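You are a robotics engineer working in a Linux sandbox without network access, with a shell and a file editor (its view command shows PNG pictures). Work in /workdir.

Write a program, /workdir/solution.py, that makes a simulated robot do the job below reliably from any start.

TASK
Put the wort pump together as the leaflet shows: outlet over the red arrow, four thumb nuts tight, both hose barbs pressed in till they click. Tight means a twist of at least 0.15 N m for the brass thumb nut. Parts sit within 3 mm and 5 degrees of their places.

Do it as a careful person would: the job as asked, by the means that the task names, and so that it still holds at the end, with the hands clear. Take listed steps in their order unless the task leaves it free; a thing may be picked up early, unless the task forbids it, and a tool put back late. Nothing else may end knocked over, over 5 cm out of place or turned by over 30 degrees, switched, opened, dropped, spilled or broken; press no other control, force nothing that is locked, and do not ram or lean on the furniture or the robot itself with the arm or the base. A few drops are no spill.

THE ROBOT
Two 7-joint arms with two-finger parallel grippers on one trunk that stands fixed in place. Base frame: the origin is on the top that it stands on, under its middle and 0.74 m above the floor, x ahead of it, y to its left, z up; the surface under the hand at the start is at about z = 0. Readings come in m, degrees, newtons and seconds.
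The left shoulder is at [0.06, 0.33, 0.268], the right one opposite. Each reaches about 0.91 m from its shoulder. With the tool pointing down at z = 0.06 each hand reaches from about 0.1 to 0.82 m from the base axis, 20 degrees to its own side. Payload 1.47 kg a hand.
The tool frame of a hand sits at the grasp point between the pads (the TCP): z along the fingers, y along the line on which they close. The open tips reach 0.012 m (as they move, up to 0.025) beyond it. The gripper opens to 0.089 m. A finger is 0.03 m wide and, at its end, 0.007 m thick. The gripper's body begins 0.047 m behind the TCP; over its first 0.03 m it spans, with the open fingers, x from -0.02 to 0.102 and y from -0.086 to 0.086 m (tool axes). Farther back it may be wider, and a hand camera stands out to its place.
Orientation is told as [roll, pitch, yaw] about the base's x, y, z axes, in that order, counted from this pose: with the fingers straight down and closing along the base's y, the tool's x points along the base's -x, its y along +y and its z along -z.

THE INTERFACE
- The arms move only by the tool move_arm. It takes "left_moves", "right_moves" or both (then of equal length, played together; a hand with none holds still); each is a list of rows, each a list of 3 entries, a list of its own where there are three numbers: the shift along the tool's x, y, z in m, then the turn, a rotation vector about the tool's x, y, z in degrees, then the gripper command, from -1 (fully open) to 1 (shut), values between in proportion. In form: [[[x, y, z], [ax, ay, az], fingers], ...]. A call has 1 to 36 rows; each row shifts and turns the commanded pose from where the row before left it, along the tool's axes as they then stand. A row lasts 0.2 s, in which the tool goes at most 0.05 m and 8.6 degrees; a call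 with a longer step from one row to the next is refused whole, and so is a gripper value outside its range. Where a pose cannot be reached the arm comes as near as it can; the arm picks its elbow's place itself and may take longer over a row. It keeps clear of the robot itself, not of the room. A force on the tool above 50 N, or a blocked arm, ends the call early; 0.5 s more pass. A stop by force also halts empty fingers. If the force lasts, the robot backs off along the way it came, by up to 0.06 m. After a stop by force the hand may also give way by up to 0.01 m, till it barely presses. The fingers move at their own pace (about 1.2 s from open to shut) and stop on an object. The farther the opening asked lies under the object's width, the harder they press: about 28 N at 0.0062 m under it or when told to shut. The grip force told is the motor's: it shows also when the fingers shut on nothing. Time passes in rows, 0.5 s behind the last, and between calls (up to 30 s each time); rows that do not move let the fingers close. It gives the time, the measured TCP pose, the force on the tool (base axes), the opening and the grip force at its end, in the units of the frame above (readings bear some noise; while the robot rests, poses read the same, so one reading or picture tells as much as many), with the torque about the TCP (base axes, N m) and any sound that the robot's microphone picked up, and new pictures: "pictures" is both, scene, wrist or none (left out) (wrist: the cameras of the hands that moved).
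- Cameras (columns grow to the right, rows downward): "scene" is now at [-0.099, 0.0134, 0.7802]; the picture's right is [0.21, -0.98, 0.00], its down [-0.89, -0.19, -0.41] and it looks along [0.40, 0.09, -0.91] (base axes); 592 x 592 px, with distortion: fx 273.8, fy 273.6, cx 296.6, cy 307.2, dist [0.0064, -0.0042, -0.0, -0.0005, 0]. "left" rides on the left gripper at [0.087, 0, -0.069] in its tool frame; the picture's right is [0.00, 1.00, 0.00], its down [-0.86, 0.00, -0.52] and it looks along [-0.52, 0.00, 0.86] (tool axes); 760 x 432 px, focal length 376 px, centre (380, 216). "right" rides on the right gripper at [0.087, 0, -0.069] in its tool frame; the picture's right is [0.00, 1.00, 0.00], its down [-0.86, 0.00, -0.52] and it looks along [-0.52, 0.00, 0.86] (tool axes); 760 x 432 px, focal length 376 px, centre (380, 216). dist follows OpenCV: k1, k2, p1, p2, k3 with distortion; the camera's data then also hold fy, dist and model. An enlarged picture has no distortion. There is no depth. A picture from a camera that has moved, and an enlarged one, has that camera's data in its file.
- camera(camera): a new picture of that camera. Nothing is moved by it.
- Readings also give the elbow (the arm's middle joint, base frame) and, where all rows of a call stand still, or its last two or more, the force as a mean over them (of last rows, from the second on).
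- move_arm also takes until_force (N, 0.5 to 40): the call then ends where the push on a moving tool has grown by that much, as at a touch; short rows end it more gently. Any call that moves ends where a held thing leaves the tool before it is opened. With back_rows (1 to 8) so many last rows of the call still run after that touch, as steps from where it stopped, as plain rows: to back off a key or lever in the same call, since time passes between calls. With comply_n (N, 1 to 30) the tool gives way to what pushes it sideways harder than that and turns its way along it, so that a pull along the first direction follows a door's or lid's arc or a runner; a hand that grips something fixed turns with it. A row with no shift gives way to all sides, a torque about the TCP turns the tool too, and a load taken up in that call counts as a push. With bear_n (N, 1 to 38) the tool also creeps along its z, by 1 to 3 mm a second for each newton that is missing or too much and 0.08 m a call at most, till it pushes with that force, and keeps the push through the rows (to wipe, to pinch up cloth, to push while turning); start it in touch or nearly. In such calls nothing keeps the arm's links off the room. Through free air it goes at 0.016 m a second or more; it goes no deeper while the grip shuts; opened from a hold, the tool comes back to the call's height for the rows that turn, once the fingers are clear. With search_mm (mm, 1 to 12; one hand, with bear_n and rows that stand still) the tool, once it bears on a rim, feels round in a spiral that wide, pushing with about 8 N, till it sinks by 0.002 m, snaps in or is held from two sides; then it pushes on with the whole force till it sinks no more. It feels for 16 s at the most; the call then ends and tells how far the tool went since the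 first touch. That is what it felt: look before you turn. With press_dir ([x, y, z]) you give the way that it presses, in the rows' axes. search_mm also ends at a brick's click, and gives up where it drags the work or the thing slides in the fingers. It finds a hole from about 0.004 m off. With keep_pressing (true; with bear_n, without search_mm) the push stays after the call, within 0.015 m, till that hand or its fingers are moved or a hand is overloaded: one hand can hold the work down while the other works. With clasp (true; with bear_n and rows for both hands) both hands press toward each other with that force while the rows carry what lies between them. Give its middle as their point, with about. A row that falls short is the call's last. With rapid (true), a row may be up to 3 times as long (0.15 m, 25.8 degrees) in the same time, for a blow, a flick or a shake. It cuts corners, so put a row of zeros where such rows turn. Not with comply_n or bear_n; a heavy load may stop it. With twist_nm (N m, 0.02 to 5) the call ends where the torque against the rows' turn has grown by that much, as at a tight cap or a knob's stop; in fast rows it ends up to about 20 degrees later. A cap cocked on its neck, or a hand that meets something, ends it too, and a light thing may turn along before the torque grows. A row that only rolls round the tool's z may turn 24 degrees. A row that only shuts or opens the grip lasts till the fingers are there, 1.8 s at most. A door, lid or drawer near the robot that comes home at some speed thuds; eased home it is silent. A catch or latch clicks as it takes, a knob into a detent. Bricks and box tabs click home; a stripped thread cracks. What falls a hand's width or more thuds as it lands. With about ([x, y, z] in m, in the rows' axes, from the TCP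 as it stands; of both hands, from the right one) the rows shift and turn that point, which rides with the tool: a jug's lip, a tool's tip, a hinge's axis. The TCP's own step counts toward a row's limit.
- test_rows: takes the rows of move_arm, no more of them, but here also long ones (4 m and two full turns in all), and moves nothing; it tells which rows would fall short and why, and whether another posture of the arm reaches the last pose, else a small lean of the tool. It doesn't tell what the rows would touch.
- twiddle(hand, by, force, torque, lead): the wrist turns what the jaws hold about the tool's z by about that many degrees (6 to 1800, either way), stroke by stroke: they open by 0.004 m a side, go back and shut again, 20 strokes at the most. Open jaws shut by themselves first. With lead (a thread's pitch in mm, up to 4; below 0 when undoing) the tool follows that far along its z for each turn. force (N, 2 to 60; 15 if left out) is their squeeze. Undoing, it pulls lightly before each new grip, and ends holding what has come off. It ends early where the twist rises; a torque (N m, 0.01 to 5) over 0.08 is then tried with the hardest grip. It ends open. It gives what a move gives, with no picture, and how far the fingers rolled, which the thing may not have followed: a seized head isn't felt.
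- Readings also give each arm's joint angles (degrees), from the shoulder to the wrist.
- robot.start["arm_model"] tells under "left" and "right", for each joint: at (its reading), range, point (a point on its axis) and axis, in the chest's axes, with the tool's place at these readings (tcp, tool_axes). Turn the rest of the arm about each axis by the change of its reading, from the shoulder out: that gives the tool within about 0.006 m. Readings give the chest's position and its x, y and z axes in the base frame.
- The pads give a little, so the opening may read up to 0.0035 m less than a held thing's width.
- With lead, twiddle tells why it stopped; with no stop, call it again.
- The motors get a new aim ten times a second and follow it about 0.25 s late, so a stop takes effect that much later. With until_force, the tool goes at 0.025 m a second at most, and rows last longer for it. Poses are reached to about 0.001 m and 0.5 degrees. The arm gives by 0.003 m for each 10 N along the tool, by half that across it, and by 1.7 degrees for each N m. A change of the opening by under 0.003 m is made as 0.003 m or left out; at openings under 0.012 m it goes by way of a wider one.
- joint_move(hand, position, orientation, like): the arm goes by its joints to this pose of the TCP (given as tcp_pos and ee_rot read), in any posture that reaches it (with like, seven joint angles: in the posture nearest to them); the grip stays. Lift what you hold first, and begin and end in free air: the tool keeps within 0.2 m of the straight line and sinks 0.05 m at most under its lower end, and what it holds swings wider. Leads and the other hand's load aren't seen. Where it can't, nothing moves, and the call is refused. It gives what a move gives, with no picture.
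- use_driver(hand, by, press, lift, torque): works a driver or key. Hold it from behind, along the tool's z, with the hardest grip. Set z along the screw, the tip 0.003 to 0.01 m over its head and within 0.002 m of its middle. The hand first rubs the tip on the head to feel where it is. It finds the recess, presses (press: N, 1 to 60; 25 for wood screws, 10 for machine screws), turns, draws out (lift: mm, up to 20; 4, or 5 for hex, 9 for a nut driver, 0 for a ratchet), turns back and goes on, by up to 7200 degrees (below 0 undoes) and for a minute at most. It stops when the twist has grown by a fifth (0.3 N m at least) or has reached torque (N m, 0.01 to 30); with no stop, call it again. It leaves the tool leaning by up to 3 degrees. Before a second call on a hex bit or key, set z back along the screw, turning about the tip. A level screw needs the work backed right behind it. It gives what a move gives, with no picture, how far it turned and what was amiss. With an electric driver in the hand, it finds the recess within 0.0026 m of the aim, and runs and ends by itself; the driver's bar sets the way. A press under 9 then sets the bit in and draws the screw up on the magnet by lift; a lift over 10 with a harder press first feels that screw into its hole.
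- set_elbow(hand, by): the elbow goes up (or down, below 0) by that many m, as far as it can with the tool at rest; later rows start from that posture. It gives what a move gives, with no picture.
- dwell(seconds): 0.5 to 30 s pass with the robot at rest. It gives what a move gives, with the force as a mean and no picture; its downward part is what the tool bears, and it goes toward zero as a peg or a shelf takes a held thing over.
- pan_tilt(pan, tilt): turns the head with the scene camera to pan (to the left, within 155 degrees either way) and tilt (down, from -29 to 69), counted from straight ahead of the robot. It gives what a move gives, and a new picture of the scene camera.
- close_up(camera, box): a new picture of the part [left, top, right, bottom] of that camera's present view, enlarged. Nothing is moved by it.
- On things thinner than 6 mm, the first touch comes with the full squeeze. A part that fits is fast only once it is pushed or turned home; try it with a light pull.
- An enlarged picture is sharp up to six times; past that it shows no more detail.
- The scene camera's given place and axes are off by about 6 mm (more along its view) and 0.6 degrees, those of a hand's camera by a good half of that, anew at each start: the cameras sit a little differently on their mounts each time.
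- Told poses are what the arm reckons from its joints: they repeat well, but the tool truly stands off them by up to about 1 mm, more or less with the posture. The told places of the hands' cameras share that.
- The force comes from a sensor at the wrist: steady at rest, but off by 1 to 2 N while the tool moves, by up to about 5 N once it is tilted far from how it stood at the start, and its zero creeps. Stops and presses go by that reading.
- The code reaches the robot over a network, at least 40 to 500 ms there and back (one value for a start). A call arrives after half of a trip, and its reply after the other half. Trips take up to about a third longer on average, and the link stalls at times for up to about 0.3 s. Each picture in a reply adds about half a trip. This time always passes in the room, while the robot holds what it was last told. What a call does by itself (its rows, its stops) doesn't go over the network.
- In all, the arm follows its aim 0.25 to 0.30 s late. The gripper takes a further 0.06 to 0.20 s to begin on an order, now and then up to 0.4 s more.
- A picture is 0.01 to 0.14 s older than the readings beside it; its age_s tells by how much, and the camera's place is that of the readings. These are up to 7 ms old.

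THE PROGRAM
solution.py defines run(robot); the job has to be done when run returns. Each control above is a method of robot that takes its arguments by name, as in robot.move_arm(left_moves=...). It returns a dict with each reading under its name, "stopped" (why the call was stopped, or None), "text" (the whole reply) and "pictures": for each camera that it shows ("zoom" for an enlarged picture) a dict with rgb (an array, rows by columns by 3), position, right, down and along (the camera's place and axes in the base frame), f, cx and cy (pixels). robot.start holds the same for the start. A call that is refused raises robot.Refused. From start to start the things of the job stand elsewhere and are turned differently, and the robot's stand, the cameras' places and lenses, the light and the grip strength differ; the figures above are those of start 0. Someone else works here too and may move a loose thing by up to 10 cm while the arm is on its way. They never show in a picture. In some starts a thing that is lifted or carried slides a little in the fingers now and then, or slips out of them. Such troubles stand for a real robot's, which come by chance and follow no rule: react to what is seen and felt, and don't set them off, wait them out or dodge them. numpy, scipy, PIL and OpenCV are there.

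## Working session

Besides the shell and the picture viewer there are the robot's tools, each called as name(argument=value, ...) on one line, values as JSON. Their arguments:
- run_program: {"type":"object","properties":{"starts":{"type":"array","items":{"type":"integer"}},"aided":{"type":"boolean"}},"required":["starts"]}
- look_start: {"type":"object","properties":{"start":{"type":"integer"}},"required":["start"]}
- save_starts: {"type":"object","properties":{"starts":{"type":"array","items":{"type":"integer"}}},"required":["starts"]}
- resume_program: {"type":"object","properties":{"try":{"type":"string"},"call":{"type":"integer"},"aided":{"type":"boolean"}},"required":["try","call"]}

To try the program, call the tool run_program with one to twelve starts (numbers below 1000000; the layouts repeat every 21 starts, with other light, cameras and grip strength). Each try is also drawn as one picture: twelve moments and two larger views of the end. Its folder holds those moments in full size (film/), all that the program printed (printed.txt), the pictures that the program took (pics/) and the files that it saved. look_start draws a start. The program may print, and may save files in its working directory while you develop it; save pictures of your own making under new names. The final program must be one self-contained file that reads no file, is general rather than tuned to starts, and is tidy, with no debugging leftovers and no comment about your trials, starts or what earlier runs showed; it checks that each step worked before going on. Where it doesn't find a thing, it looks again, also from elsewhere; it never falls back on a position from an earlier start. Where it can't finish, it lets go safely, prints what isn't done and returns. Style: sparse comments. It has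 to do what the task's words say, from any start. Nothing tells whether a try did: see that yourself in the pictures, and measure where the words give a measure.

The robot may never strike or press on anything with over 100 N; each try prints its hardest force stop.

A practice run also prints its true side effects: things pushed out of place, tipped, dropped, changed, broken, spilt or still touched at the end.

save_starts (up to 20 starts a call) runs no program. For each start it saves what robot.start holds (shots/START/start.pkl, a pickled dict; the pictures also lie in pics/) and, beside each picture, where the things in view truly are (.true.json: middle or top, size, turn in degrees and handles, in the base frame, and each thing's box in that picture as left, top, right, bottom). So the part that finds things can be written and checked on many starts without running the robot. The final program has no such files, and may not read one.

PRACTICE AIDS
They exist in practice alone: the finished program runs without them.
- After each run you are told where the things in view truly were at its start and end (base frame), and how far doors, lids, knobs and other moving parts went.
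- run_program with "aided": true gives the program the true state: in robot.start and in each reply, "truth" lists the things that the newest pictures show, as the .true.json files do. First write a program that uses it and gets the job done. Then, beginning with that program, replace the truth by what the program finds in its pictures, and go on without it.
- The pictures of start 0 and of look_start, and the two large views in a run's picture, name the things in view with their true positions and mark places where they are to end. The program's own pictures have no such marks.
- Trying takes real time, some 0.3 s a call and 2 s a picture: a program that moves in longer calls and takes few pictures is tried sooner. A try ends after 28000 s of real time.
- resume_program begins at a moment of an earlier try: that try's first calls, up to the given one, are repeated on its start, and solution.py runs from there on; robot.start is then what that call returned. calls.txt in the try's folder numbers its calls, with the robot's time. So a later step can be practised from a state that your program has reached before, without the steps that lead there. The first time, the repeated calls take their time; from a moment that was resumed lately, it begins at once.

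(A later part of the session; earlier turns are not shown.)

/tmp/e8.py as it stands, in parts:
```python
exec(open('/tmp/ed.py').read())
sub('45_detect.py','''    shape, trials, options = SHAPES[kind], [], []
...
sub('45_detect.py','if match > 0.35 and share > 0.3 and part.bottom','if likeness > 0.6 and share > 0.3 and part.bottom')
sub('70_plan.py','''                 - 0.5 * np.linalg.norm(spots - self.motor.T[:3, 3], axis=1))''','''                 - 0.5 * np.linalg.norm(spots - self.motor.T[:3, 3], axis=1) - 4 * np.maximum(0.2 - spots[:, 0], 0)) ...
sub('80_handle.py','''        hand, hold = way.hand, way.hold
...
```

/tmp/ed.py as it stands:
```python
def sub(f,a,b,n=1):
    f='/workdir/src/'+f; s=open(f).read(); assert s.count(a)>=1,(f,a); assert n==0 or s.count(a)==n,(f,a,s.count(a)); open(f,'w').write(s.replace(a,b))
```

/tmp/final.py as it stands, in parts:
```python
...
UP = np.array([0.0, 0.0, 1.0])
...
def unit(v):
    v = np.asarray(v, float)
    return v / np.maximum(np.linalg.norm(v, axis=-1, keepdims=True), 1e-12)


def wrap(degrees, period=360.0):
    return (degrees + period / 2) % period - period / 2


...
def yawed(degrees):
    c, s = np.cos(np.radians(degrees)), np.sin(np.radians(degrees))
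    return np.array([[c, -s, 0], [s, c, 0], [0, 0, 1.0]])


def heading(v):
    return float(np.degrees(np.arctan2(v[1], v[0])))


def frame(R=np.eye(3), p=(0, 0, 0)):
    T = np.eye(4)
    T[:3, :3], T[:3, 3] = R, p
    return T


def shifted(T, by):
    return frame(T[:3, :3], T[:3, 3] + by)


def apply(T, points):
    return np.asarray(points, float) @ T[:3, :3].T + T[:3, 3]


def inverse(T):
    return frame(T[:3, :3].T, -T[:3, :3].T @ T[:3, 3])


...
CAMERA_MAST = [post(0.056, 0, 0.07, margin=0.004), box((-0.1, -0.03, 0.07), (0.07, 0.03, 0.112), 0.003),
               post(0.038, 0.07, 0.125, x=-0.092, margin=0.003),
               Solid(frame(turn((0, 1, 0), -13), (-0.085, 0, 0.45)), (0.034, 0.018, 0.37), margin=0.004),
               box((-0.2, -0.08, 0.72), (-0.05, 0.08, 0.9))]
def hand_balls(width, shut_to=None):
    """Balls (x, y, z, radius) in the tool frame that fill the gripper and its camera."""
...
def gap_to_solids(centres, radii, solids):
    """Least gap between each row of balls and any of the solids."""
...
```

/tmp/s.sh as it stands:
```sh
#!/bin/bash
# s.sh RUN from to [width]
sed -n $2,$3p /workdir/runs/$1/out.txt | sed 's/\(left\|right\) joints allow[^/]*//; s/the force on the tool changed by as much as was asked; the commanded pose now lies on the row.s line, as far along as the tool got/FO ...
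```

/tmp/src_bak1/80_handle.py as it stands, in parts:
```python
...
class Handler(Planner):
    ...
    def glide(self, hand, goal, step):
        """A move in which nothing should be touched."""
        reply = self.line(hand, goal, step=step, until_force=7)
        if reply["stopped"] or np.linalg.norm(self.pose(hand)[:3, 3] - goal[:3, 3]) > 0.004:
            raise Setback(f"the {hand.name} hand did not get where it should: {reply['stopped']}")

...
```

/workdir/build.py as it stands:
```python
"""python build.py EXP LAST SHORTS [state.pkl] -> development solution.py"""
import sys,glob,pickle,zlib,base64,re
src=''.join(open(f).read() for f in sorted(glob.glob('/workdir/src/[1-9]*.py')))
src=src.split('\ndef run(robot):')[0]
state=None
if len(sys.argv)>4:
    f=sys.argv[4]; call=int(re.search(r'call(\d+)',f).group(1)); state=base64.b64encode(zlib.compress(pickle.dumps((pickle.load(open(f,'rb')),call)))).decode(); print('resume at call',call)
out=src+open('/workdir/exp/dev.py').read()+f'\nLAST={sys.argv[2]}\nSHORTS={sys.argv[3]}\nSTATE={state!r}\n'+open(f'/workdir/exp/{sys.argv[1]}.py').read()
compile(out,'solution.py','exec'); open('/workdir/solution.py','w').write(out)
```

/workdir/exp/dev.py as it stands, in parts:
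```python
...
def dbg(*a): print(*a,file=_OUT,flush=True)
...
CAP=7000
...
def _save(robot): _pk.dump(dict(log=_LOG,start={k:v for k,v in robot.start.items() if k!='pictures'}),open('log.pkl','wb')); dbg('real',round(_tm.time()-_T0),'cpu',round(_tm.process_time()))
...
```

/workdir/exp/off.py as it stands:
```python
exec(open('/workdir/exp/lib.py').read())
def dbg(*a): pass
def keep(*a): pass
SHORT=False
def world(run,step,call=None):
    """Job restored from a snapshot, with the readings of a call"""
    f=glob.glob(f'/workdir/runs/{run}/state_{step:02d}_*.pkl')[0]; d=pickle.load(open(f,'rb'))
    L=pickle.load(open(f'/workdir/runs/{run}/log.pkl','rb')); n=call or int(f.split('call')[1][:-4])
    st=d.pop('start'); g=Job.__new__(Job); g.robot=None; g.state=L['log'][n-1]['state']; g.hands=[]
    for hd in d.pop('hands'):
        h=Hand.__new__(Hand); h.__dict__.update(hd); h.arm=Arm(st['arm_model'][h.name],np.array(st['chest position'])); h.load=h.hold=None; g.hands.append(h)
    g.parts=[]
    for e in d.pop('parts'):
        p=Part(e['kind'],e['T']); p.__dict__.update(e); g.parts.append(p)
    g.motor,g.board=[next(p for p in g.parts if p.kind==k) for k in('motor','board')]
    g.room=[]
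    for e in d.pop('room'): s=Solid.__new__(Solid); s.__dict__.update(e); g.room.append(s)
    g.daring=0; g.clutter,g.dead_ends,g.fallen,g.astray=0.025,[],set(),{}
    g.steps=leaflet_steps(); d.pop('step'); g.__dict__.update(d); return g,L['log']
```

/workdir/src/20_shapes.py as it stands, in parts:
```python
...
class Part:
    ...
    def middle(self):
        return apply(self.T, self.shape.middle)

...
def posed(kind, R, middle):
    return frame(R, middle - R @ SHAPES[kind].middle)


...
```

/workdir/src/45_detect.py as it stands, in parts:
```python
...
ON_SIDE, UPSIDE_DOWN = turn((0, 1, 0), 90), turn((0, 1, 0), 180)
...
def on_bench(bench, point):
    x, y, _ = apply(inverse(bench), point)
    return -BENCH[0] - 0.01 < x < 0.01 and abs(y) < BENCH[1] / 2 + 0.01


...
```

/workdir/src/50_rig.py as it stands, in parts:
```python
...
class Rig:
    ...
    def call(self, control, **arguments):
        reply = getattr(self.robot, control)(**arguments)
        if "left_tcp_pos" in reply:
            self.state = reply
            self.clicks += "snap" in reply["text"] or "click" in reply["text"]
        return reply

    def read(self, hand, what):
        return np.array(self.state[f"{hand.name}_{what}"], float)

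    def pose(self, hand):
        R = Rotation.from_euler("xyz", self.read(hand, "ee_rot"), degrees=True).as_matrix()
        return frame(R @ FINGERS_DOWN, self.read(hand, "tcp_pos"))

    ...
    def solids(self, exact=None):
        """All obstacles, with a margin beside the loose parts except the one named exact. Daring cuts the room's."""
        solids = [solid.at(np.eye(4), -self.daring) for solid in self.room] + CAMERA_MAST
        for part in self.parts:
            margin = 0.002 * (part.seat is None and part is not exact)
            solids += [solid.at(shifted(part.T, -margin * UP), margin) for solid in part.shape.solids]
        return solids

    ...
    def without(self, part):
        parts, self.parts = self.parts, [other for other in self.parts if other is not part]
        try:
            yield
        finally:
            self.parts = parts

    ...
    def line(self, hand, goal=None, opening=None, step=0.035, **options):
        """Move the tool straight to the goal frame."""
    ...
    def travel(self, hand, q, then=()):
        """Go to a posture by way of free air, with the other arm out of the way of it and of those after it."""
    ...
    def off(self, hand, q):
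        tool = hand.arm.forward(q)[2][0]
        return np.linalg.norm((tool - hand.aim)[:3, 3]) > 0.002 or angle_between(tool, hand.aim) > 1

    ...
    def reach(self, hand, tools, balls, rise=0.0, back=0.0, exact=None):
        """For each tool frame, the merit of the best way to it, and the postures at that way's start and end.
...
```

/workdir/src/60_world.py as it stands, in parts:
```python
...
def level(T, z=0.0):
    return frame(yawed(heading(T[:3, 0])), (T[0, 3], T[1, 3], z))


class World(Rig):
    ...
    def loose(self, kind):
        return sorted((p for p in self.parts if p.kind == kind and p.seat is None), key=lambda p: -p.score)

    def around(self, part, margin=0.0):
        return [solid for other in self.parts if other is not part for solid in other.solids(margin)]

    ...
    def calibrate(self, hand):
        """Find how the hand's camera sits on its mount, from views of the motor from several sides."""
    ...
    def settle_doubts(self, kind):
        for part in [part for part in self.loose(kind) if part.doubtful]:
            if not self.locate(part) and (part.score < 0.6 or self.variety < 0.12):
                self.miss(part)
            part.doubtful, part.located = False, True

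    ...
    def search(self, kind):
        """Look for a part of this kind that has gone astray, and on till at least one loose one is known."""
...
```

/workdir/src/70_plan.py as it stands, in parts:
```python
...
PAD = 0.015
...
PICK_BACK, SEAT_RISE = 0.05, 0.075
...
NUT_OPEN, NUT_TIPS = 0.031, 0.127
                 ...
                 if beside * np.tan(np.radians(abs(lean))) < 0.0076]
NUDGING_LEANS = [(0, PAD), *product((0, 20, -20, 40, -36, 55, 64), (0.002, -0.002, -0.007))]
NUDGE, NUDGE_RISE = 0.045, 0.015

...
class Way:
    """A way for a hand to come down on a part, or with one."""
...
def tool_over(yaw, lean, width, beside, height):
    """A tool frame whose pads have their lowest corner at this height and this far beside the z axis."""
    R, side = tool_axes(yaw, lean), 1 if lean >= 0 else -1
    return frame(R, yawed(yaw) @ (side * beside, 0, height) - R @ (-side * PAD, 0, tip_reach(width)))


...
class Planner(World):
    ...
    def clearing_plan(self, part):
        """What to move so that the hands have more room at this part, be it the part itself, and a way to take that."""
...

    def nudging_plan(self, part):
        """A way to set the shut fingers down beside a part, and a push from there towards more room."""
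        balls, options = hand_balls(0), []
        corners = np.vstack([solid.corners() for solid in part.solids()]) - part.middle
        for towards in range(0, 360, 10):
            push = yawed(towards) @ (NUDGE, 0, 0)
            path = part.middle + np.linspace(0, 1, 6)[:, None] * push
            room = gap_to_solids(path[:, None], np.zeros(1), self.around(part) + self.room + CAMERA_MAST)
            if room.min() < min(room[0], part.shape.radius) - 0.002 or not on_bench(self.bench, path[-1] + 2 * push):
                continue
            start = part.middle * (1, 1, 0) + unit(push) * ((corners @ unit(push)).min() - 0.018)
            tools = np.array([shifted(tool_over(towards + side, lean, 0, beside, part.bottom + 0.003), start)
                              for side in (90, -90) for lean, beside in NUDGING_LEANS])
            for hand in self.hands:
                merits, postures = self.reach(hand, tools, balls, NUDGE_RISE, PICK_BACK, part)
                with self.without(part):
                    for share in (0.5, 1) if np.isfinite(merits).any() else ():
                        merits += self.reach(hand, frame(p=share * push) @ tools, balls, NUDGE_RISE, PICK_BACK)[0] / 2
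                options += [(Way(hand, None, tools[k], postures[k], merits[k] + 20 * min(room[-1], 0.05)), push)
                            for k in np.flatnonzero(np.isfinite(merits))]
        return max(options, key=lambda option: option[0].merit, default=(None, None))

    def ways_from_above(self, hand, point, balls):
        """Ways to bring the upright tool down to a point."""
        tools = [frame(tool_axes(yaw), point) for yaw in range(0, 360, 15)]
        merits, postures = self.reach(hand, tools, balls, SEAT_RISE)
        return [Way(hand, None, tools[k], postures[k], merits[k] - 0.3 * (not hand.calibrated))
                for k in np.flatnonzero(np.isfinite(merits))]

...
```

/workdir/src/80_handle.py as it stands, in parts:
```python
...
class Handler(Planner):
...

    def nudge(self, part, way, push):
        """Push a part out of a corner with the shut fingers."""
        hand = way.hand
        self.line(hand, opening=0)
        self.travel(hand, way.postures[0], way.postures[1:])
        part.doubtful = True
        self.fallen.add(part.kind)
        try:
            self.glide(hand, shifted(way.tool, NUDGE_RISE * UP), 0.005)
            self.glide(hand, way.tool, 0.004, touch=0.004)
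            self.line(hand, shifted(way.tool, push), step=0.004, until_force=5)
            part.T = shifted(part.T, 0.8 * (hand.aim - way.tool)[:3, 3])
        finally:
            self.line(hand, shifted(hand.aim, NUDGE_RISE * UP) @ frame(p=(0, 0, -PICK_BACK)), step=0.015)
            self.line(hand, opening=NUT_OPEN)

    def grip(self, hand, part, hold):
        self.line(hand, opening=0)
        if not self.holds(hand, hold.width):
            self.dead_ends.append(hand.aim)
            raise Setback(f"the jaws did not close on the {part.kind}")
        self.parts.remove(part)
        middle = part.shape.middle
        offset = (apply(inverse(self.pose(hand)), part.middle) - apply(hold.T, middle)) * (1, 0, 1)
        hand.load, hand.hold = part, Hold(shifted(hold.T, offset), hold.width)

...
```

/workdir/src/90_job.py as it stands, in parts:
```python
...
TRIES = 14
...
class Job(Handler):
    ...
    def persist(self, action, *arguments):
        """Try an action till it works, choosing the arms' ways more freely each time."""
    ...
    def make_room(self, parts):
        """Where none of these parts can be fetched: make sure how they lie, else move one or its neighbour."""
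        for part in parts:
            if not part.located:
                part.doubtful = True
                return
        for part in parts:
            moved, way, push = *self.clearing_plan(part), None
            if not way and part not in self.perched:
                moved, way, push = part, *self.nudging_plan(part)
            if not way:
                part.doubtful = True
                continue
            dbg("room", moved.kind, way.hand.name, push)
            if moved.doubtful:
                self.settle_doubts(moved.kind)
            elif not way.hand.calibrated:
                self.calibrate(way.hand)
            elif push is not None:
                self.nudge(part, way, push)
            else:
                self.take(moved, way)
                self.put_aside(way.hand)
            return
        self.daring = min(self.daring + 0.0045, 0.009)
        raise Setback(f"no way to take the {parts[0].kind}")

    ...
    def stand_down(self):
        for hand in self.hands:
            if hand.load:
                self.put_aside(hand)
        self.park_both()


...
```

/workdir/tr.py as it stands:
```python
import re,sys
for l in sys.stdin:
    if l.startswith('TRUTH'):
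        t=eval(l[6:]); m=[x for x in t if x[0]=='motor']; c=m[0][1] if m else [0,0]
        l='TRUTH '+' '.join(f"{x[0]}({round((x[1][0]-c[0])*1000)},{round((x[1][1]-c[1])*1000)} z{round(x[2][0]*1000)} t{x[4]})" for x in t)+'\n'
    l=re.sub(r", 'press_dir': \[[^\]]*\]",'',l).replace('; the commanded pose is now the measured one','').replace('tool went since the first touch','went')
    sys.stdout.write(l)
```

```bash
cd /workdir && grep -n "=== step 1[56]\|SETBACK\|^located\|^plan\|^room" runs/033_start120/out.txt | tail -24; ls runs/033_start120/ov | tail -12; sed -n 1,60p src/30_space.py
```

```text
418:plan cover [0.553 0.209 0.014] 0 left lean 0 merit 1.58 False
450:plan nut [ 0.251 -0.227  0.008] 0 left lean 0 merit 1.64 False
529:plan nut [ 0.541 -0.521  0.008] 0 right lean 0 merit 1.6 False
624:plan nut [ 0.319 -0.585  0.008] 0 right lean 0 merit 1.61 False
712:plan nut [ 0.321 -0.42   0.008] 0 right lean 0 merit 1.54 False
790:=== step 15 blue barb real 3781
791:plan blue barb [ 0.342 -0.347  0.011] 90 left lean 90 merit 0.54 True
808:SETBACK the blue barb has left the left hand 
822:located blue barb 0.73 0.71 [ 0.5458 -0.2515  0.0115] 90 -106
823:SETBACK no way to take the blue barb 
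833:located blue barb 0.83 0.75 [ 0.5455 -0.2513  0.0117] 89 -106
834:SETBACK no way to take the blue barb 
843:located blue barb 0.88 0.74 [ 0.5455 -0.2515  0.0114] 90 -105
844:SETBACK no way to take the blue barb 
853:located blue barb 0.9 0.71 [ 0.5455 -0.2515  0.0115] 90 -106
854:SETBACK no way to take the blue barb 
864:located blue barb 0.86 0.78 [ 0.5454 -0.2514  0.0121] 90 -106
865:SETBACK no way to take the blue barb 
874:located blue barb 0.74 0.77 [ 0.5457 -0.2514  0.0116] 89 -106
875:SETBACK no way to take the blue barb 
885:located blue barb 0.81 0.81 [ 0.5455 -0.2515  0.0117] 89 -106
886:SETBACK no way to take the blue barb 
896:located blue barb 0.83 0.58 [ 0.5454 -0.2518  0.0106] 91 -107
897:SETBACK no way to take the blue barb 
610_locate0.jpg
610_locate1.jpg
610_locate2.jpg
618_locate0.jpg
618_locate1.jpg
618_locate2.jpg
627_locate0.jpg
627_locate1.jpg
627_locate2.jpg
636_locate0.jpg
636_locate1.jpg
636_locate2.jpg


# ---------------------------------------------------------------- free space

BENCH = (0.85, 1.2)
LEAFLET_WIDTH, LEAFLET_SLANT, LEAFLET_LEAN = 0.42, 0.30, 25.0
TABLE = box((-3, -3, -1), (3, 3, 0))
SELF_BERTH, CAMERA_BERTH = 0.027, 0.006
CAMERA_MAST = [post(0.056, 0, 0.07, margin=0.004), box((-0.1, -0.03, 0.07), (0.07, 0.03, 0.112), 0.003),
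               post(0.038, 0.07, 0.125, x=-0.092, margin=0.003),
               Solid(frame(turn((0, 1, 0), -13), (-0.085, 0, 0.45)), (0.034, 0.018, 0.37), margin=0.004),
               box((-0.2, -0.08, 0.72), (-0.05, 0.08, 0.9))]


def hand_balls(width, shut_to=None):
    """Balls (x, y, z, radius) in the tool frame that fill the gripper and its camera."""
    h, tip = width / 2, tip_reach(shut_to or width)
    balls = [(0, 0, -0.14, 0.046), (0.093, 0, -0.086, 0.028), (0.06, 0, -0.105, 0.018), (-0.046, 0, -0.106, 0.022)]
    for s in (1, -1):
        balls += [(x, s * (h + 0.0035), tip - z, 0.004)
                  for x in (-0.011, -0.004, 0.004, 0.011) for z in (0.004, 0.012)]
        balls += [(x, s * (h + 0.008), tip - z, 0.009) for x in (-0.008, 0.008) for z in (0.026, 0.039)]
        balls += [(x, s * (h + 0.011), tip - 0.055, 0.013) for x in (-0.006, 0.006)]
        balls += [(0, s * (0.045 + 0.65 * h), -0.057, 0.018), (0, s * 0.026, -0.074, 0.035),
                  (0, s * 0.018, -0.11, 0.041), (-0.049, s * 0.008, -0.088, 0.015), (0, s * 0.045, -0.168, 0.013)]
    return np.array(balls)


def finger_solids(tool, width):
    h, tip = width / 2, tip_reach(width)
    solids = []
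    for s in (1, -1):
        for thick, z0, z1 in ((0.008, tip - 0.02, tip), (0.019, tip - 0.07, tip - 0.016)):
            y0, y1 = sorted((s * (h + 0.001), s * (h + thick)))
            solids.append(box((-0.015, y0, z0), (0.015, y1, z1), 0.0008).at(tool))
    return solids


def placed_balls(tools, balls):
    tools = np.asarray(tools)
    return np.einsum("nij,mj->nmi", tools[:, :3, :3], balls[:, :3]) + tools[:, None, :3, 3]


def link_balls(arm, q):
    """Centres (n, m, 3) and radii of balls along the links, the column and upper arm first; and the tool frames."""
    points, axes, tools = arm.forward(q)
    shoulder, upper, elbow, wrist, flange = (points[:, i] for i in (0, 2, 3, 4, 6))
    fore = wrist + axes[:, 4] * ((elbow - wrist) * axes[:, 4]).sum(1, keepdims=True)
    knuckle = flange - 0.097 * tools[:, :3, 2]
    bulge = 0.07 * arm.sense * axes[:, 1]
    balls = [(shoulder * (1, 1, k), r) for k, r in ((0.0, 0.064), (0.25, 0.054), (0.5, 0.054), (0.75, 0.054))]
    balls += [(shoulder, 0.058), (shoulder + bulge, 0.062)]
    balls += [(shoulder + (upper - shoulder) * k + bulge * b, 0.056) for k, b in ((0.3, 0.95), (0.5, 0.25), (0.75, 0))]
    balls += [(elbow + s * 0.045 * axes[:, 3], 0.056) for s in (1, -1)]
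    balls += [(fore + (wrist - fore) * k, 0.05) for k in (0.05, 0.25, 0.45, 0.65, 0.83)]
    balls += [(wrist + s * 0.025 * axes[:, 5], 0.048) for s in (1, -1)]
    balls += [(knuckle, 0.048), ((knuckle + flange) / 2, 0.042)]
    return np.stack([b[0] for b in balls], 1), np.array([b[1] for b in balls]), tools
```

View /workdir/runs/033_start120/ov/636_locate1.jpg

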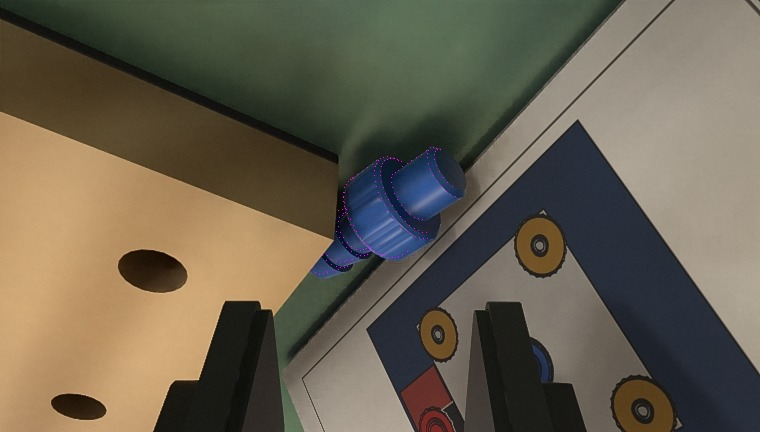

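```bash
cd /workdir && cat > /tmp/t8.py <<'EOF'
exec(open('/workdir/exp/off.py').read())
g,L=world('033_start120',15,636); g.random=np.random.default_rng(0); g.variety=0
for h in g.hands: h.aim=g.pose(h)
b=g.loose('blue barb')[0]
b.T=posed('blue barb',yawed(-106)@ON_SIDE,np.array([0.5455,-0.2513,0.0112]))
F=level(g.leaflet)
print('barb in leaflet frame',apply(inverse(F),b.middle).round(4), wrap(-106-heading(F[:3,0])))
print('board',apply(inverse(F),apply(g.board.T,np.array([(x,y,0) for x in(-.1,.1) for y in(-.085,.085)]))).round(3))
print('bases',[apply(inverse(F),h.arm.base).round(3) for h in g.hands])
print([(p.kind,apply(inverse(F),p.middle).round(3)) for p in g.parts if p.seat is None])
for g.daring in (0,0.009):
    t=time.time(); w,push=g.nudging_plan(b); print(g.daring,w and w.merit,push,time.time()-t)
EOF
python /tmp/t8.py
```

```text
barb in leaflet frame [-0.0101 -0.1267  0.0112] -104.0
board [[-0.018 -0.322  0.   ]
 [-0.188 -0.326  0.   ]
 [-0.023 -0.122  0.   ]
 [-0.193 -0.126  0.   ]]
bases [array([-0.516,  0.437,  0.   ]), array([-0.493, -0.222,  0.   ])]
[('board', array([-0.106, -0.224,  0.014])), ('blue barb', array([-0.01 , -0.127,  0.011])), ('red barb', array([-0.088, -0.395,  0.011]))]
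0 None None 0.6179978847503662
0.009 None None 0.6530489921569824
```

```bash
cd /workdir && cp -r src /tmp/src_before_drag && python - <<'EOF'
exec(open('/tmp/ed.py').read())
s=open('/workdir/src/70_plan.py').read()
a=s.index('    def nudging_plan(self, part):'); b=s.index('    def ways_from_above(')
s=s[:a]+'''    def dragging_plan(self, part):
        """A way to set the shut fingers down on top of a part, and a pull from there towards more room."""
        balls, options, pulls = hand_balls(0), [], []
        for towards in range(0, 360, 15):
            path = part.middle + np.linspace(0, DRAG, 7)[:, None] * yawed(towards)[:, 0]
            room = gap_to_solids(path[:, None], np.zeros(1), self.around(part) + self.room + CAMERA_MAST)
            if room.min() > min(room[0], part.shape.radius) - 0.002 and on_bench(self.bench, 3 * path[-1] - 2 * path[0]):
                pulls.append((20 * min(room[-1], 0.05), path[-1] - path[0]))
        corners = np.vstack([solid.corners() for solid in part.solids()])
        top = corners[corners[:, 2] > corners[:, 2].max() - 0.001].mean(0)
        grips = [(yaw, *lean) for yaw in range(0, 360, 15) for lean in DRAGGING_LEANS]
        tools = np.array([shifted(tool_over(yaw, lean, 0, beside, 0.002), top) for yaw, lean, beside in grips])
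        for hand in self.hands:
            merits, postures = self.reach(hand, tools, balls, DRAG_RISE, PICK_BACK, part)
            merits -= [0.005 * abs(lean) for _, lean, _ in grips]
            best = np.argsort(-merits)[:min(24, np.isfinite(merits).sum())]
            for gain, pull in pulls if len(best) else []:
                with self.without(part):
                    onward = np.min([self.reach(hand, frame(p=share * pull) @ tools[best], balls, DRAG_RISE, PICK_BACK)[0]
                                     for share in (0.5, 1)], 0)
                options += [(Way(hand, None, tools[k], postures[k], merits[k] + merit + gain), pull)
                            for k, merit in zip(best, onward) if np.isfinite(merit)]
        return max(options, key=lambda option: option[0].merit, default=(None, None))

'''+s[b:]
open('/workdir/src/70_plan.py','w').write(s)
sub('70_plan.py','''NUDGING_LEANS = [(0, PAD), *product((0, 20, -20, 40, -36, 55, 64), (0.002, -0.002, -0.007))]
NUDGE, NUDGE_RISE = 0.045, 0.015''','''DRAGGING_LEANS = [(0, PAD), (0, 0.004), (0, 0.026), *((lean, 0.0) for lean in (15, -15, 30, -30, 45, 60))]
DRAG, DRAG_RISE = 0.05, 0.012''')
s=open('/workdir/src/80_handle.py').read()
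a=s.index('    def nudge(self, part, way, push):'); b=s.index('    def grip(')
s=s[:a]+'''    def drag(self, part, way, pull):
        """Draw a part out of a corner under the shut fingers."""
        hand = way.hand
        self.line(hand, opening=0)
        self.travel(hand, way.postures[0], way.postures[1:])
        part.doubtful = True
        self.fallen.add(part.kind)
        try:
            self.glide(hand, shifted(way.tool, DRAG_RISE * UP), 0.005)
            if self.line(hand, shifted(way.tool, -0.006 * UP), step=0.001, until_force=3)["stopped"]:
                start = hand.aim
                self.line(hand, shifted(start, -0.001 * UP))
                self.line(hand, shifted(hand.aim, pull), step=0.004, until_force=16)
                part.T = shifted(part.T, 0.8 * (hand.aim - start)[:3, 3] * (1, 1, 0))
        finally:
            self.line(hand, shifted(hand.aim, DRAG_RISE * UP), step=0.004)
            self.line(hand, hand.aim @ frame(p=(0, 0, -PICK_BACK)), step=0.015)
            self.line(hand, opening=NUT_OPEN)

'''+s[b:]
open('/workdir/src/80_handle.py','w').write(s)
sub('90_job.py','moved, way, push = *self.clearing_plan(part), None','moved, way, pull = *self.clearing_plan(part), None')
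sub('90_job.py','moved, way, push = part, *self.nudging_plan(part)','moved, way, pull = part, *self.dragging_plan(part)')
sub('90_job.py','way.hand.name, push)','way.hand.name, pull)')
sub('90_job.py','''            elif push is not None:
                self.nudge(part, way, push)''','''            elif pull is not None:
                self.drag(part, way, pull)''')
EOF
sed -i 's/nudging_plan/dragging_plan/; s/w and w.merit,push/w and (w.merit,w.hand.name,w.tool[:3,2].round(2)),push/' /tmp/t8.py; python /tmp/t8.py; cat exp/e8.py; grep -n "^located\|SETBACK" runs/031_start134/out.txt | tail -5
```

```text
barb in leaflet frame [-0.0101 -0.1267  0.0112] -104.0
board [[-0.018 -0.322  0.   ]
 [-0.188 -0.326  0.   ]
 [-0.023 -0.122  0.   ]
 [-0.193 -0.126  0.   ]]
bases [array([-0.516,  0.437,  0.   ]), array([-0.493, -0.222,  0.   ])]
[('board', array([-0.106, -0.224,  0.014])), ('blue barb', array([-0.01 , -0.127,  0.011])), ('red barb', array([-0.088, -0.395,  0.011]))]
0 (np.float64(1.9575129295682387), 'right', array([ 0.35, -0.61, -0.71])) [-0.025       0.04330127  0.        ] 1.3831977844238281
0.009 (np.float64(2.0104858821716265), 'right', array([ 0.13,  0.22, -0.97])) [-0.03535534  0.03535534  0.        ] 1.6618773937225342
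SHORT=True; TRIES=7; CAP=3600
def run(robot):
    global _START
    _START=robot.start; res=[]
    try:
        g=Job(robot); g.persist(g.survey)
        rng=np.random.default_rng(int(abs(g.motor.T[0,3])*1e6))
        small=[2,3,3,5,6,11,15,16,1]; rng.shuffle(small)
        order=[10,0,11,int(small[0]),int(small[1]),int(small[2])]; rng.shuffle(order)
        if rng.random()<0.4:
            try:
                kind=['nut','red barb'][rng.integers(2)]; g.search(kind); p=g.loose(kind)[0]; way,push=g.nudging_plan(p); dbg('NUDGE',kind,p.middle.round(3),push.round(3))
                if not way.hand.calibrated: g.calibrate(way.hand)
                g.nudge(p,way,push); g.settle_doubts(kind); res.append(('nudge',p in g.parts))
            except Exception: dbg('NUDGE FAILED',_tb.format_exc()); res.append('nudge failed')
        for n,i in enumerate(order):
            s=g.steps[i]; g.dead_ends=[]; dbg('=== step',n,s.kind,'real',round(_tm.time()-_T0)); snapshot(g,n)
            def get():
                if g.stale: g.resurvey()
                return g.holder(s) or g.fetch(s.kind,s.rest)
            try:
                hand=g.persist(get)
                fixed=[p.middle.copy() for p in g.loose(s.kind)]
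                w=g.ways_to_seat(hand,s.kind,hand.hold,s.rest)[0]
                real=Rig.check_load; share=rng.uniform(0.1,0.9); total=np.linalg.norm((w.tool-hand.aim)[:2,3]); start=hand.aim[:2,3].copy()
                def chk(self,h):
                    if h.load and (not share or np.linalg.norm(h.aim[:2,3]-start)>share*total-0.002):
                        dbg('DROP',s.kind,h.aim[:3,3].round(3),round(h.hold.lean)); self.line(h,opening=h.hold.width+0.008); self.call('dwell',seconds=1.0)
                    real(self,h)
                Rig.check_load=chk
                try:
                    q0=g.joints(hand); route=g.route(hand,w.postures[0],(0.025,))
                    if route and len(route)==1: q=q0+share*(w.postures[0]-q0); share=1e3; g.make_way(hand,[q,w.postures[0]],0.09); g.follow(hand,q)
                    else: g.travel(hand,w.postures[0],w.postures[1:])
                    share=0; g.check_load(hand)
                except Setback as why: dbg('dropped:',why)
                finally: Rig.check_load=real
                t=_tm.time(); loose=Job.loose
                Job.loose=lambda self,kind: [p for p in loose(self,kind) if __import__('sys')._getframe(1).f_code.co_name not in('fetch','search') or kind!=s.kind or all(np.linalg.norm(p.middle-m)>0.02 for m in fixed)]
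                try: hand=g.persist(get)
                finally: Job.loose=loose
                g.persist(g.put_aside,hand); res.append((s.kind,round(_tm.time()-t))); dbg('RECOVERED',res[-1])
            except Exception as why:
                res.append((s.kind,'FAIL',str(why)[:40])); dbg('FAILED',_tb.format_exc()); snapshot(g,20+n)
                g.astray.pop(s.kind,None)
                for h in g.hands:
                    if h.load: g.line(h,opening=0.08); h.load=h.hold=None
        g.stand_down()
    except (Exception,Cap): dbg(_tb.format_exc()); print('ERR')
    print(res); _save(robot)
215:located red barb 0.54 0.64 [ 0.4334 -0.0496  0.0115] 90 -146
216:SETBACK no way to take the red barb 
229:located red barb 0.53 0.66 [ 0.4335 -0.0496  0.0115] 90 -146
230:SETBACK no way to take the red barb 
280:located housing 0.7 0.79 [0.4322 0.2209 0.0297] 22 -64
```

```bash
cd /workdir && cat > exp/e9.py <<'EOF'
SHORT=True; TRIES=7; CAP=2400
def run(robot):
    global _START,DRAGGING_LEANS
    _START=robot.start; res=[]; every=DRAGGING_LEANS
    def where(g,hand,p):
        t=g.call('camera',camera=hand.name)['truth']; t=[x for x in t if x['name'].split()[-1]==p.kind.split()[-1]]
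        x=min(t,key=lambda x:np.linalg.norm(np.array(x['centre'])-p.middle),default=None); return x and (np.array(x['centre']),x['tilt'])
    try:
        g=Job(robot); g.persist(g.survey)
        for kind,leans in [('blue barb',[(0,PAD)]),('red barb',[(45,0)]),('blue barb',[(-15,0)]),('red barb',[(30,0)]),('nut',[(0,PAD)]),('nut',[(45,0)]),('sleeve',[(15,0)]),('impeller',[(30,0)]),('blue barb',[(60,0)])]:
            try:
                DRAGGING_LEANS=leans; g.search(kind); p=g.loose(kind)[0]; p.doubtful=True; g.settle_doubts(kind)
                way,pull=g.dragging_plan(p)
                if not way: res.append((kind,leans[0][0],'none')); continue
                if not way.hand.calibrated: g.calibrate(way.hand)
                m=p.middle.copy(); axis=abs(p.T[:3,2]@unit(pull)); dbg('DRAG',kind,leans,m.round(3),pull.round(3))
                g.drag(p,way,pull); x=where(g,way.hand,p)
                res.append((kind,leans[0][0],round(float(axis),1),x and ((x[0]-m)*1000).round().tolist(),(pull*1000).round().tolist()[:2],x and x[1])); g.settle_doubts(kind)
            except Exception: dbg('FAILED',_tb.format_exc()); res.append((kind,'failed'))
        g.stand_down()
    except (Exception,Cap): dbg(_tb.format_exc()); print('ERR')
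    for r in res: print(*r)
    _save(robot)
EOF
python build.py e9 17 '[]'
```

```text
(no output)
```

run_program(starts=[120,139], aided=true)

```text
start 120: the program ran to its end; ended at 722 s after 265 calls; force stops 0; side effects: none; picture: runs/035_start120/film.png
truly, at the start (base frame, m): pump motor middle [0.307, -0.067, 0.065], turned -96.0 degrees; pump housing middle [0.394, 0.22, 0.025], turned 150.0 degrees; ceramic shaft middle [0.501, -0.416, 0.028], turned -91.0 degrees; thrust washer middle [0.446, -0.416, 0.039], turned -91.0 degrees; impeller middle [0.499, 0.062, 0.012], turned 14.0 degrees; thrust washer middle [0.391, -0.415, 0.039], turned -91.0 degrees; housing seal middle [0.417, -0.306, 0.039], turned -91.0 degrees; pump cover middle [0.553, 0.209, 0.014], turned -90.0 degrees; stud sleeve middle [0.129, 0.059, 0.009], turned -37.0 degrees; stud sleeve middle [0.493, -0.075, 0.009], turned -73.0 degrees; brass thumb nut middle [0.543, -0.524, 0.008], turned 131.0 degrees; brass thumb nut middle [0.25, -0.227, 0.008], turned 163.0 degrees; blue hose barb middle [0.341, -0.348, 0.011], turned 122.0 degrees; red hose barb middle [0.457, -0.517, 0.011], turned 45.0 degrees; pump parts board middle [0.446, -0.346, 0.021], turned -91.0 degrees; leaflet middle [0.657, -0.128, 0.133], turned -91.0 degrees
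truly, at the end (base frame, m): pump motor middle [0.307, -0.067, 0.065], turned -96.0 degrees; pump housing middle [0.394, 0.22, 0.025], turned 150.0 degrees; ceramic shaft middle [0.501, -0.416, 0.028], turned -91.0 degrees; thrust washer middle [0.446, -0.416, 0.039], turned -91.0 degrees; impeller middle [0.493, 0.074, 0.012], turned 14.0 degrees; thrust washer middle [0.391, -0.415, 0.039], turned -91.0 degrees; housing seal middle [0.417, -0.306, 0.039], turned -91.0 degrees; pump cover middle [0.553, 0.209, 0.014], turned -90.0 degrees; stud sleeve middle [0.149, 0.058, 0.007], turned -93.0 degrees; stud sleeve middle [0.493, -0.075, 0.009], turned -73.0 degrees; stud sleeve middle [0.095, -0.09, 0.009], turned -4.0 degrees; stud sleeve middle [0.179, -0.014, 0.009], turned 60.0 degrees; brass thumb nut middle [0.318, -0.585, 0.008], turned 92.0 degrees; brass thumb nut middle [0.312, -0.453, 0.011], turned -170.0 degrees; brass thumb nut middle [0.543, -0.524, 0.008], turned 131.0 degrees; brass thumb nut middle [0.25, -0.227, 0.008], turned 163.0 degrees
blue barb 0 1.0 [-3.0, 2.0, -0.0] [-35.0, 35.0] 90
red barb 45 0.5 [-11.0, 10.0, -0.0] [-48.0, 13.0] 90
blue barb -15 1.0 [0.0, 0.0, -0.0] [-35.0, 35.0] 90
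red barb 30 0.9 [-100.0, -56.0, -0.0] [-43.0, -25.0] 90
nut 0 0.0 [-8.0, -23.0, 2.0] [-13.0, -48.0] 51
nut 45 0.7 [-2.0, -8.0, -1.0] [-13.0, -48.0] 90
sleeve 15 0.0 [19.0, -1.0, -2.0] [50.0, 0.0] 90
impeller 30 0.0 [-6.0, 12.0, 1.0] [-25.0, 43.0] 0
blue barb 60 0.7 [-4.0, -2.0, -0.0] [-48.0, 13.0] 90

start 139: the program ran to its end; ended at 701 s after 299 calls; force stops 0; side effects: none; picture: runs/035_start139/film.png
truly, at the start (base frame, m): pump motor middle [0.347, 0.031, 0.065], turned -16.0 degrees; pump housing middle [0.52, 0.115, 0.025], turned -168.0 degrees; thrust washer middle [0.089, -0.152, 0.039], turned -141.0 degrees; impeller middle [0.164, 0.192, 0.012], turned 4.0 degrees; thrust washer middle [0.054, -0.109, 0.039], turned -141.0 degrees; housing seal middle [0.156, -0.059, 0.039], turned -141.0 degrees; pump cover middle [0.726, 0.179, 0.014], turned -140.0 degrees; stud sleeve middle [0.537, 0.328, 0.009], turned 60.0 degrees; stud sleeve middle [0.566, 0.287, 0.009], turned -26.0 degrees; stud sleeve middle [0.442, 0.206, 0.009], turned 132.0 degrees; stud sleeve middle [0.47, 0.246, 0.009], turned 28.0 degrees; brass thumb nut middle [0.312, 0.219, 0.008], turned 72.0 degrees; brass thumb nut middle [0.237, 0.267, 0.008], turned -73.0 degrees; brass thumb nut middle [0.294, -0.154, 0.008], turned -104.0 degrees; brass thumb nut middle [0.22, 0.148, 0.008], turned 8.0 degrees; blue hose barb middle [0.232, -0.226, 0.011], turned -11.0 degrees
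truly, at the end (base frame, m): pump motor middle [0.347, 0.031, 0.065], turned -16.0 degrees; pump housing middle [0.52, 0.115, 0.025], turned -168.0 degrees; ceramic shaft middle [0.123, -0.195, 0.028], turned -141.0 degrees; thrust washer middle [0.089, -0.152, 0.039], turned -141.0 degrees; impeller middle [0.177, 0.239, 0.012], turned 2.0 degrees; thrust washer middle [0.054, -0.109, 0.039], turned -141.0 degrees; housing seal middle [0.156, -0.059, 0.039], turned -141.0 degrees; pump cover middle [0.726, 0.179, 0.014], turned -140.0 degrees; stud sleeve middle [0.537, 0.328, 0.009], turned 60.0 degrees; stud sleeve middle [0.566, 0.287, 0.009], turned -26.0 degrees; stud sleeve middle [0.442, 0.206, 0.009], turned 132.0 degrees; stud sleeve middle [0.469, 0.273, 0.007], turned 7.0 degrees; brass thumb nut middle [0.312, 0.219, 0.008], turned 72.0 degrees; brass thumb nut middle [0.237, 0.267, 0.008], turned -73.0 degrees; brass thumb nut middle [0.294, -0.154, 0.008], turned -104.0 degrees; brass thumb nut middle [0.224, 0.123, 0.011], turned -11.0 degrees
blue barb 0 1.0 None [50.0, 0.0] None
red barb failed
blue barb -15 0.5 None [-35.0, -35.0] None
red barb 30 0.5 None [-35.0, 35.0] None
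nut 0 0.0 [-8.0, -37.0, 0.0] [-13.0, -48.0] 0
nut 45 0.0 [12.0, 13.0, 3.0] [35.0, 35.0] 58
sleeve 15 0.0 [-2.0, 27.0, -2.0] [0.0, 50.0] 90
impeller 30 0.0 [13.0, 48.0, 1.0] [13.0, 48.0] 0
blue barb 60 1.0 None [50.0, 0.0] None
```

```bash
cd /workdir && for r in 035_start120 035_start139; do grep -A11 "^DRAG" runs/$r/out.txt | grep "^DRAG\|until_force.: 3\|until_force.: 16" -A0 | grep -v "^--" | sed 's/the force on the tool changed by as much.*/FORCE/; s/ t[0-9.]* r[0-9]* / /; s/w 0.0 [0-9.]*//' | cut -c1-150; done; grep -A8 FAILED runs/035_start139/out.txt | tail -4
```

```text
DRAG blue barb [(0, 0.015)] [ 0.341 -0.348  0.011] [-0.035  0.035  0.   ]
   45 move_ r [0.3435, -0.3522, 0.0462] [0.2, 0.0, 45.1] F [0.1, -0.2, 0.6]  {'until_force': 3} right joints allow a turn about the tool's z of: [50.0
   47 move_ r [0.3084, -0.3177, 0.0449] [0.1, -0.1, 45.0] F [0.2, -0.1, 0.3]  {'until_force': 16} right joints allow a turn about the tool's z of: [60
DRAG red barb [(45, 0)] [ 0.457 -0.518  0.011] [-0.048  0.013  0.   ]
   68 move_ r [0.4577, -0.5151, 0.0494] [0.1, 45.1, 60.1] F [-0.3, -0.2, 1.2]  {'until_force': 3} right joints allow a turn about the tool's z of: [30
   70 move_ r [0.4095, -0.5015, 0.0484] [0.1, 45.0, 60.1] F [-0.1, -0.2, 0.3]  {'until_force': 16} right joints allow a turn about the tool's z of: [3
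DRAG blue barb [(-15, 0)] [ 0.338 -0.346  0.011] [-0.035  0.035  0.   ]
   93 move_ l [0.338, -0.3572, 0.0488] [0.0, -15.0, -104.8] F [-0.2, -0.5, 1.0]  {'until_force': 3} left joints allow a turn about the tool's z of: [3
   95 move_ l [0.3032, -0.3212, 0.0475] [0.0, -15.0, -104.8] F [-0.1, -0.2, 0.2]  {'until_force': 16} left joints allow a turn about the tool's z of: 
DRAG red barb [(30, 0)] [ 0.446 -0.508  0.011] [-0.043 -0.025  0.   ]
   118 move_ r [0.4432, -0.5116, 0.0456] [0.0, 29.9, 45.2] F [-0.2, -0.4, 0.7]  {'until_force': 3} right joints allow a turn about the tool's z of: [9
DRAG nut [(0, 0.015)] [ 0.322 -0.422  0.008] [-0.013 -0.048  0.   ]
   141 move_ r [0.3221, -0.4219, 0.0403] [-0.1, 0.0, 15.0] F [-0.5, -0.3, 1.1]  {'until_force': 3} right joints allow a turn about the tool's z of: [6
   143 move_ r [0.31, -0.4695, 0.0389] [-0.1, -0.1, 15.0] F [-0.4, -0.1, 0.8]  {'until_force': 16} right joints allow a turn about the tool's z of: [4
DRAG nut [(45, 0)] [ 0.314 -0.445  0.012] [-0.013 -0.048  0.   ]
   166 move_ r [0.3158, -0.4375, 0.0513] [0.3, 44.8, 75.2] F [-0.4, -0.3, 1.4]  {'until_force': 3} right joints allow a turn about the tool's z of: [2
   168 move_ r [0.3022, -0.4855, 0.0498] [0.3, 44.8, 75.2] F [-0.3, 0.2, 0.5]  {'until_force': 16} right joints allow a turn about the tool's z of: [2
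DRAG sleeve [(15, 0)] [0.13  0.059 0.009] [0.05 0.   0.  ]
   193 move_ r [0.1339, 0.0664, 0.0452] [0.0, 14.9, -120.0] F [-0.4, -0.3, 1.7]  {'until_force': 3} right joints allow a turn about the tool's z of: [
   195 move_ r [0.1834, 0.0662, 0.044] [0.0, 14.9, -120.0] F [-0.6, 0.0, 0.4]  {'until_force': 16} right joints allow a turn about the tool's z of: [2
DRAG impeller [(30, 0)] [0.499 0.062 0.012] [-0.025  0.043  0.   ]
   222 move_ r [0.4996, 0.0623, 0.0511] [0.1, 29.9, -149.9] F [-0.2, -0.2, 1.5]  {'until_force': 3} right joints allow a turn about the tool's z of: [
   224 move_ r [0.4746, 0.1056, 0.0501] [0.1, 29.9, -149.9] F [0.0, 0.0, 0.6]  {'until_force': 16} right joints allow a turn about the tool's z of: [2
DRAG blue barb [(60, 0)] [ 0.338 -0.346  0.011] [-0.048  0.013  0.   ]
   250 move_ l [0.3297, -0.3398, 0.0467] [-0.1, 59.9, 135.1] F [-0.1, -0.5, 0.8]  {'until_force': 3} left joints allow a turn about the tool's z of: [
   252 move_ l [0.2803, -0.3263, 0.0453] [-0.1, 59.9, 135.1] F [0.0, -0.7, -0.1]  {'until_force': 16} left joints allow a turn about the tool's z of: 
DRAG blue barb [(0, 0.015)] [ 0.233 -0.227  0.011] [0.05 0.   0.  ]
   42 move_ l [0.2283, -0.2267, 0.046] [0.2, -0.2, -135.1] F [-0.1, 0.1, 0.8]  {'until_force': 3} left joints allow a turn about the tool's z of: [330
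   44 move_ l [0.2787, -0.226, 0.0452] [0.2, -0.2, -135.1] F [-0.1, 0.2, 0.1]  {'until_force': 16} left joints allow a turn about the tool's z of: [32
DRAG blue barb [(-15, 0)] [ 0.237 -0.226  0.011] [-0.035 -0.035  0.   ]
   75 move_ l [0.2291, -0.2314, 0.0488] [0.0, -15.0, -120.1] F [-0.2, 0.1, 0.8]  {'until_force': 3} left joints allow a turn about the tool's z of: [3
   77 move_ l [0.1935, -0.2662, 0.0476] [0.0, -15.0, -120.1] F [0.0, 0.3, -0.1]  {'until_force': 16} left joints allow a turn about the tool's z of: [
DRAG red barb [(30, 0)] [ 0.032 -0.213  0.011] [-0.035  0.035  0.   ]
   122 move_ r [0.0271, -0.2148, 0.0503] [-0.4, 30.0, 59.9] F [0.1, -0.1, 0.7]  {'until_force': 3} right joints allow a turn about the tool's z of: [3
   124 move_ r [-0.0078, -0.1795, 0.0488] [-0.1, 30.1, 60.0] F [0.2, -0.1, -0.1]  {'until_force': 16} right joints allow a turn about the tool's z of:
DRAG nut [(0, 0.015)] [0.22  0.147 0.008] [-0.013 -0.048  0.   ]
   154 move_ r [0.2197, 0.1475, 0.0402] [0.1, 0.2, 120.0] F [0.0, -0.4, 0.7]  {'until_force': 3} right joints allow a turn about the tool's z of: [80.
   156 move_ r [0.2072, 0.0995, 0.0401] [0.0, 0.1, 120.0] F [-0.1, 1.1, 2.3]  {'until_force': 16} right joints allow a turn about the tool's z of: [50
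DRAG nut [(45, 0)] [0.212 0.11  0.008] [0.035 0.035 0.   ]
   187 move_ l [0.2092, 0.1039, 0.0435] [0.1, 44.9, -119.7] F [-1.6, 0.0, 0.1]  {'until_force': 3} left joints allow a turn about the tool's z of: [34
   189 move_ l [0.2446, 0.1394, 0.042] [0.1, 44.9, -119.7] F [-1.6, 0.5, -0.4]  {'until_force': 16} left joints allow a turn about the tool's z of: [3
DRAG sleeve [(15, 0)] [0.471 0.246 0.009] [0.   0.05 0.  ]
   218 move_ l [0.468, 0.2527, 0.0454] [-0.1, 15.1, -60.2] F [-1.4, 0.6, 0.2]  {'until_force': 3} left joints allow a turn about the tool's z of: [350
   220 move_ l [0.4671, 0.3026, 0.0429] [-0.2, 15.1, -60.2] F [-1.2, 0.4, -0.1]  {'until_force': 16} left joints allow a turn about the tool's z of: [
DRAG impeller [(30, 0)] [0.164 0.191 0.012] [0.013 0.048 0.   ]
   247 move_ r [0.1647, 0.1922, 0.0508] [0.1, 30.1, -105.1] F [0.3, -0.3, 1.0]  {'until_force': 3} right joints allow a turn about the tool's z of: [2
   249 move_ r [0.1767, 0.2396, 0.0506] [0.0, 30.0, -105.1] F [-0.3, -1.0, 3.1]  {'until_force': 16} right joints allow a turn about the tool's z of: 
DRAG blue barb [(60, 0)] [ 0.236 -0.227  0.011] [0.05 0.   0.  ]
   279 move_ r [0.2282, -0.2127, 0.0467] [0.0, 60.0, 105.1] F [-0.5, 0.2, 0.2]  {'until_force': 3} right joints allow a turn about the tool's z of: [4
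   281 move_ r [0.2358, -0.2136, 0.0468] [0.7, 60.3, 105.7] F [-0.5, 0.1, 1.6]  {'until_force': 16} right joints allow a turn about the tool's z of: [
    if not self.locate(part) and (part.score < 0.6 or self.variety < 0.12):
           ~~~~~~~~~~~^^^^^^
  File "solution.py", line 1669, in locate
    views = [view.behind(self.around(part)) for view in self.circle(part, 0.14 + 0.8 * size, 1.2 * size + 0.05, 3)]
```

```bash
cd /workdir && grep -A26 FAILED runs/035_start139/out.txt | grep -v "^    \|~~" | cut -c1-260 | head -30; n=$(grep -n FAILED runs/035_start139/out.txt | cut -d: -f1); /tmp/s.sh 035_start139 $((n-8)) $n 260
```

```text
FAILED Traceback (most recent call last):
  File "solution.py", line 2754, in run
  File "solution.py", line 1681, in settle_doubts
  File "solution.py", line 1669, in locate
  File "solution.py", line 1664, in circle
  File "solution.py", line 1368, in views_around
  File "solution.py", line 1235, in travel
  File "solution.py", line 1247, in follow
<run_path>.NoWay: no free way for the left arm

   64 joint l t164.8 r271 [0.2568, -0.1262, 0.1118] [1.7, -0.7, 139.6] F [-0.3, 0.4, -0.1] w 0.0308 0.1  
   65 joint l t167.0 r274 [0.2353, -0.2286, 0.0925] [0.3, 0.1, 59.9] F [-0.3, 0.1, 0.1] w 0.0308 0.0  
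   66 close_up {'camera': 'left', 'box': [183, 109, 572, 330]} 
   67 joint l t169.7 r278 [0.241, -0.2275, 0.0922] [0.1, -0.1, 150.0] F [-0.2, 0.2, -0.1] w 0.0308 0.1  
   57 joint l [0.2763, -0.224, 0.092] [-0.1, -0.1, -135.0] F [0.1, 0.3, -0.1] w 0.0308 0.1  
located blue barb 0.85 0.62 [ 0.2376 -0.2251  0.0104] 90 -12
   59 joint l [0.1078, -0.1706, 0.1515] [0.1, 49.9, 30.1] F [-0.4, -0.7, 0.1] w 0.0308 0.0  
   61 joint l [0.2361, -0.1166, 0.1707] [9.6, 11.3, 73.1] F [-0.1, 0.0, 0.1] w 0.0308 0.0  
   62 joint l [0.1085, -0.17, 0.1506] [0.0, -14.7, -149.9] F [0.0, 0.2, -0.4] w 0.0308 0.0  
FAILED Traceback (most recent call last):
```

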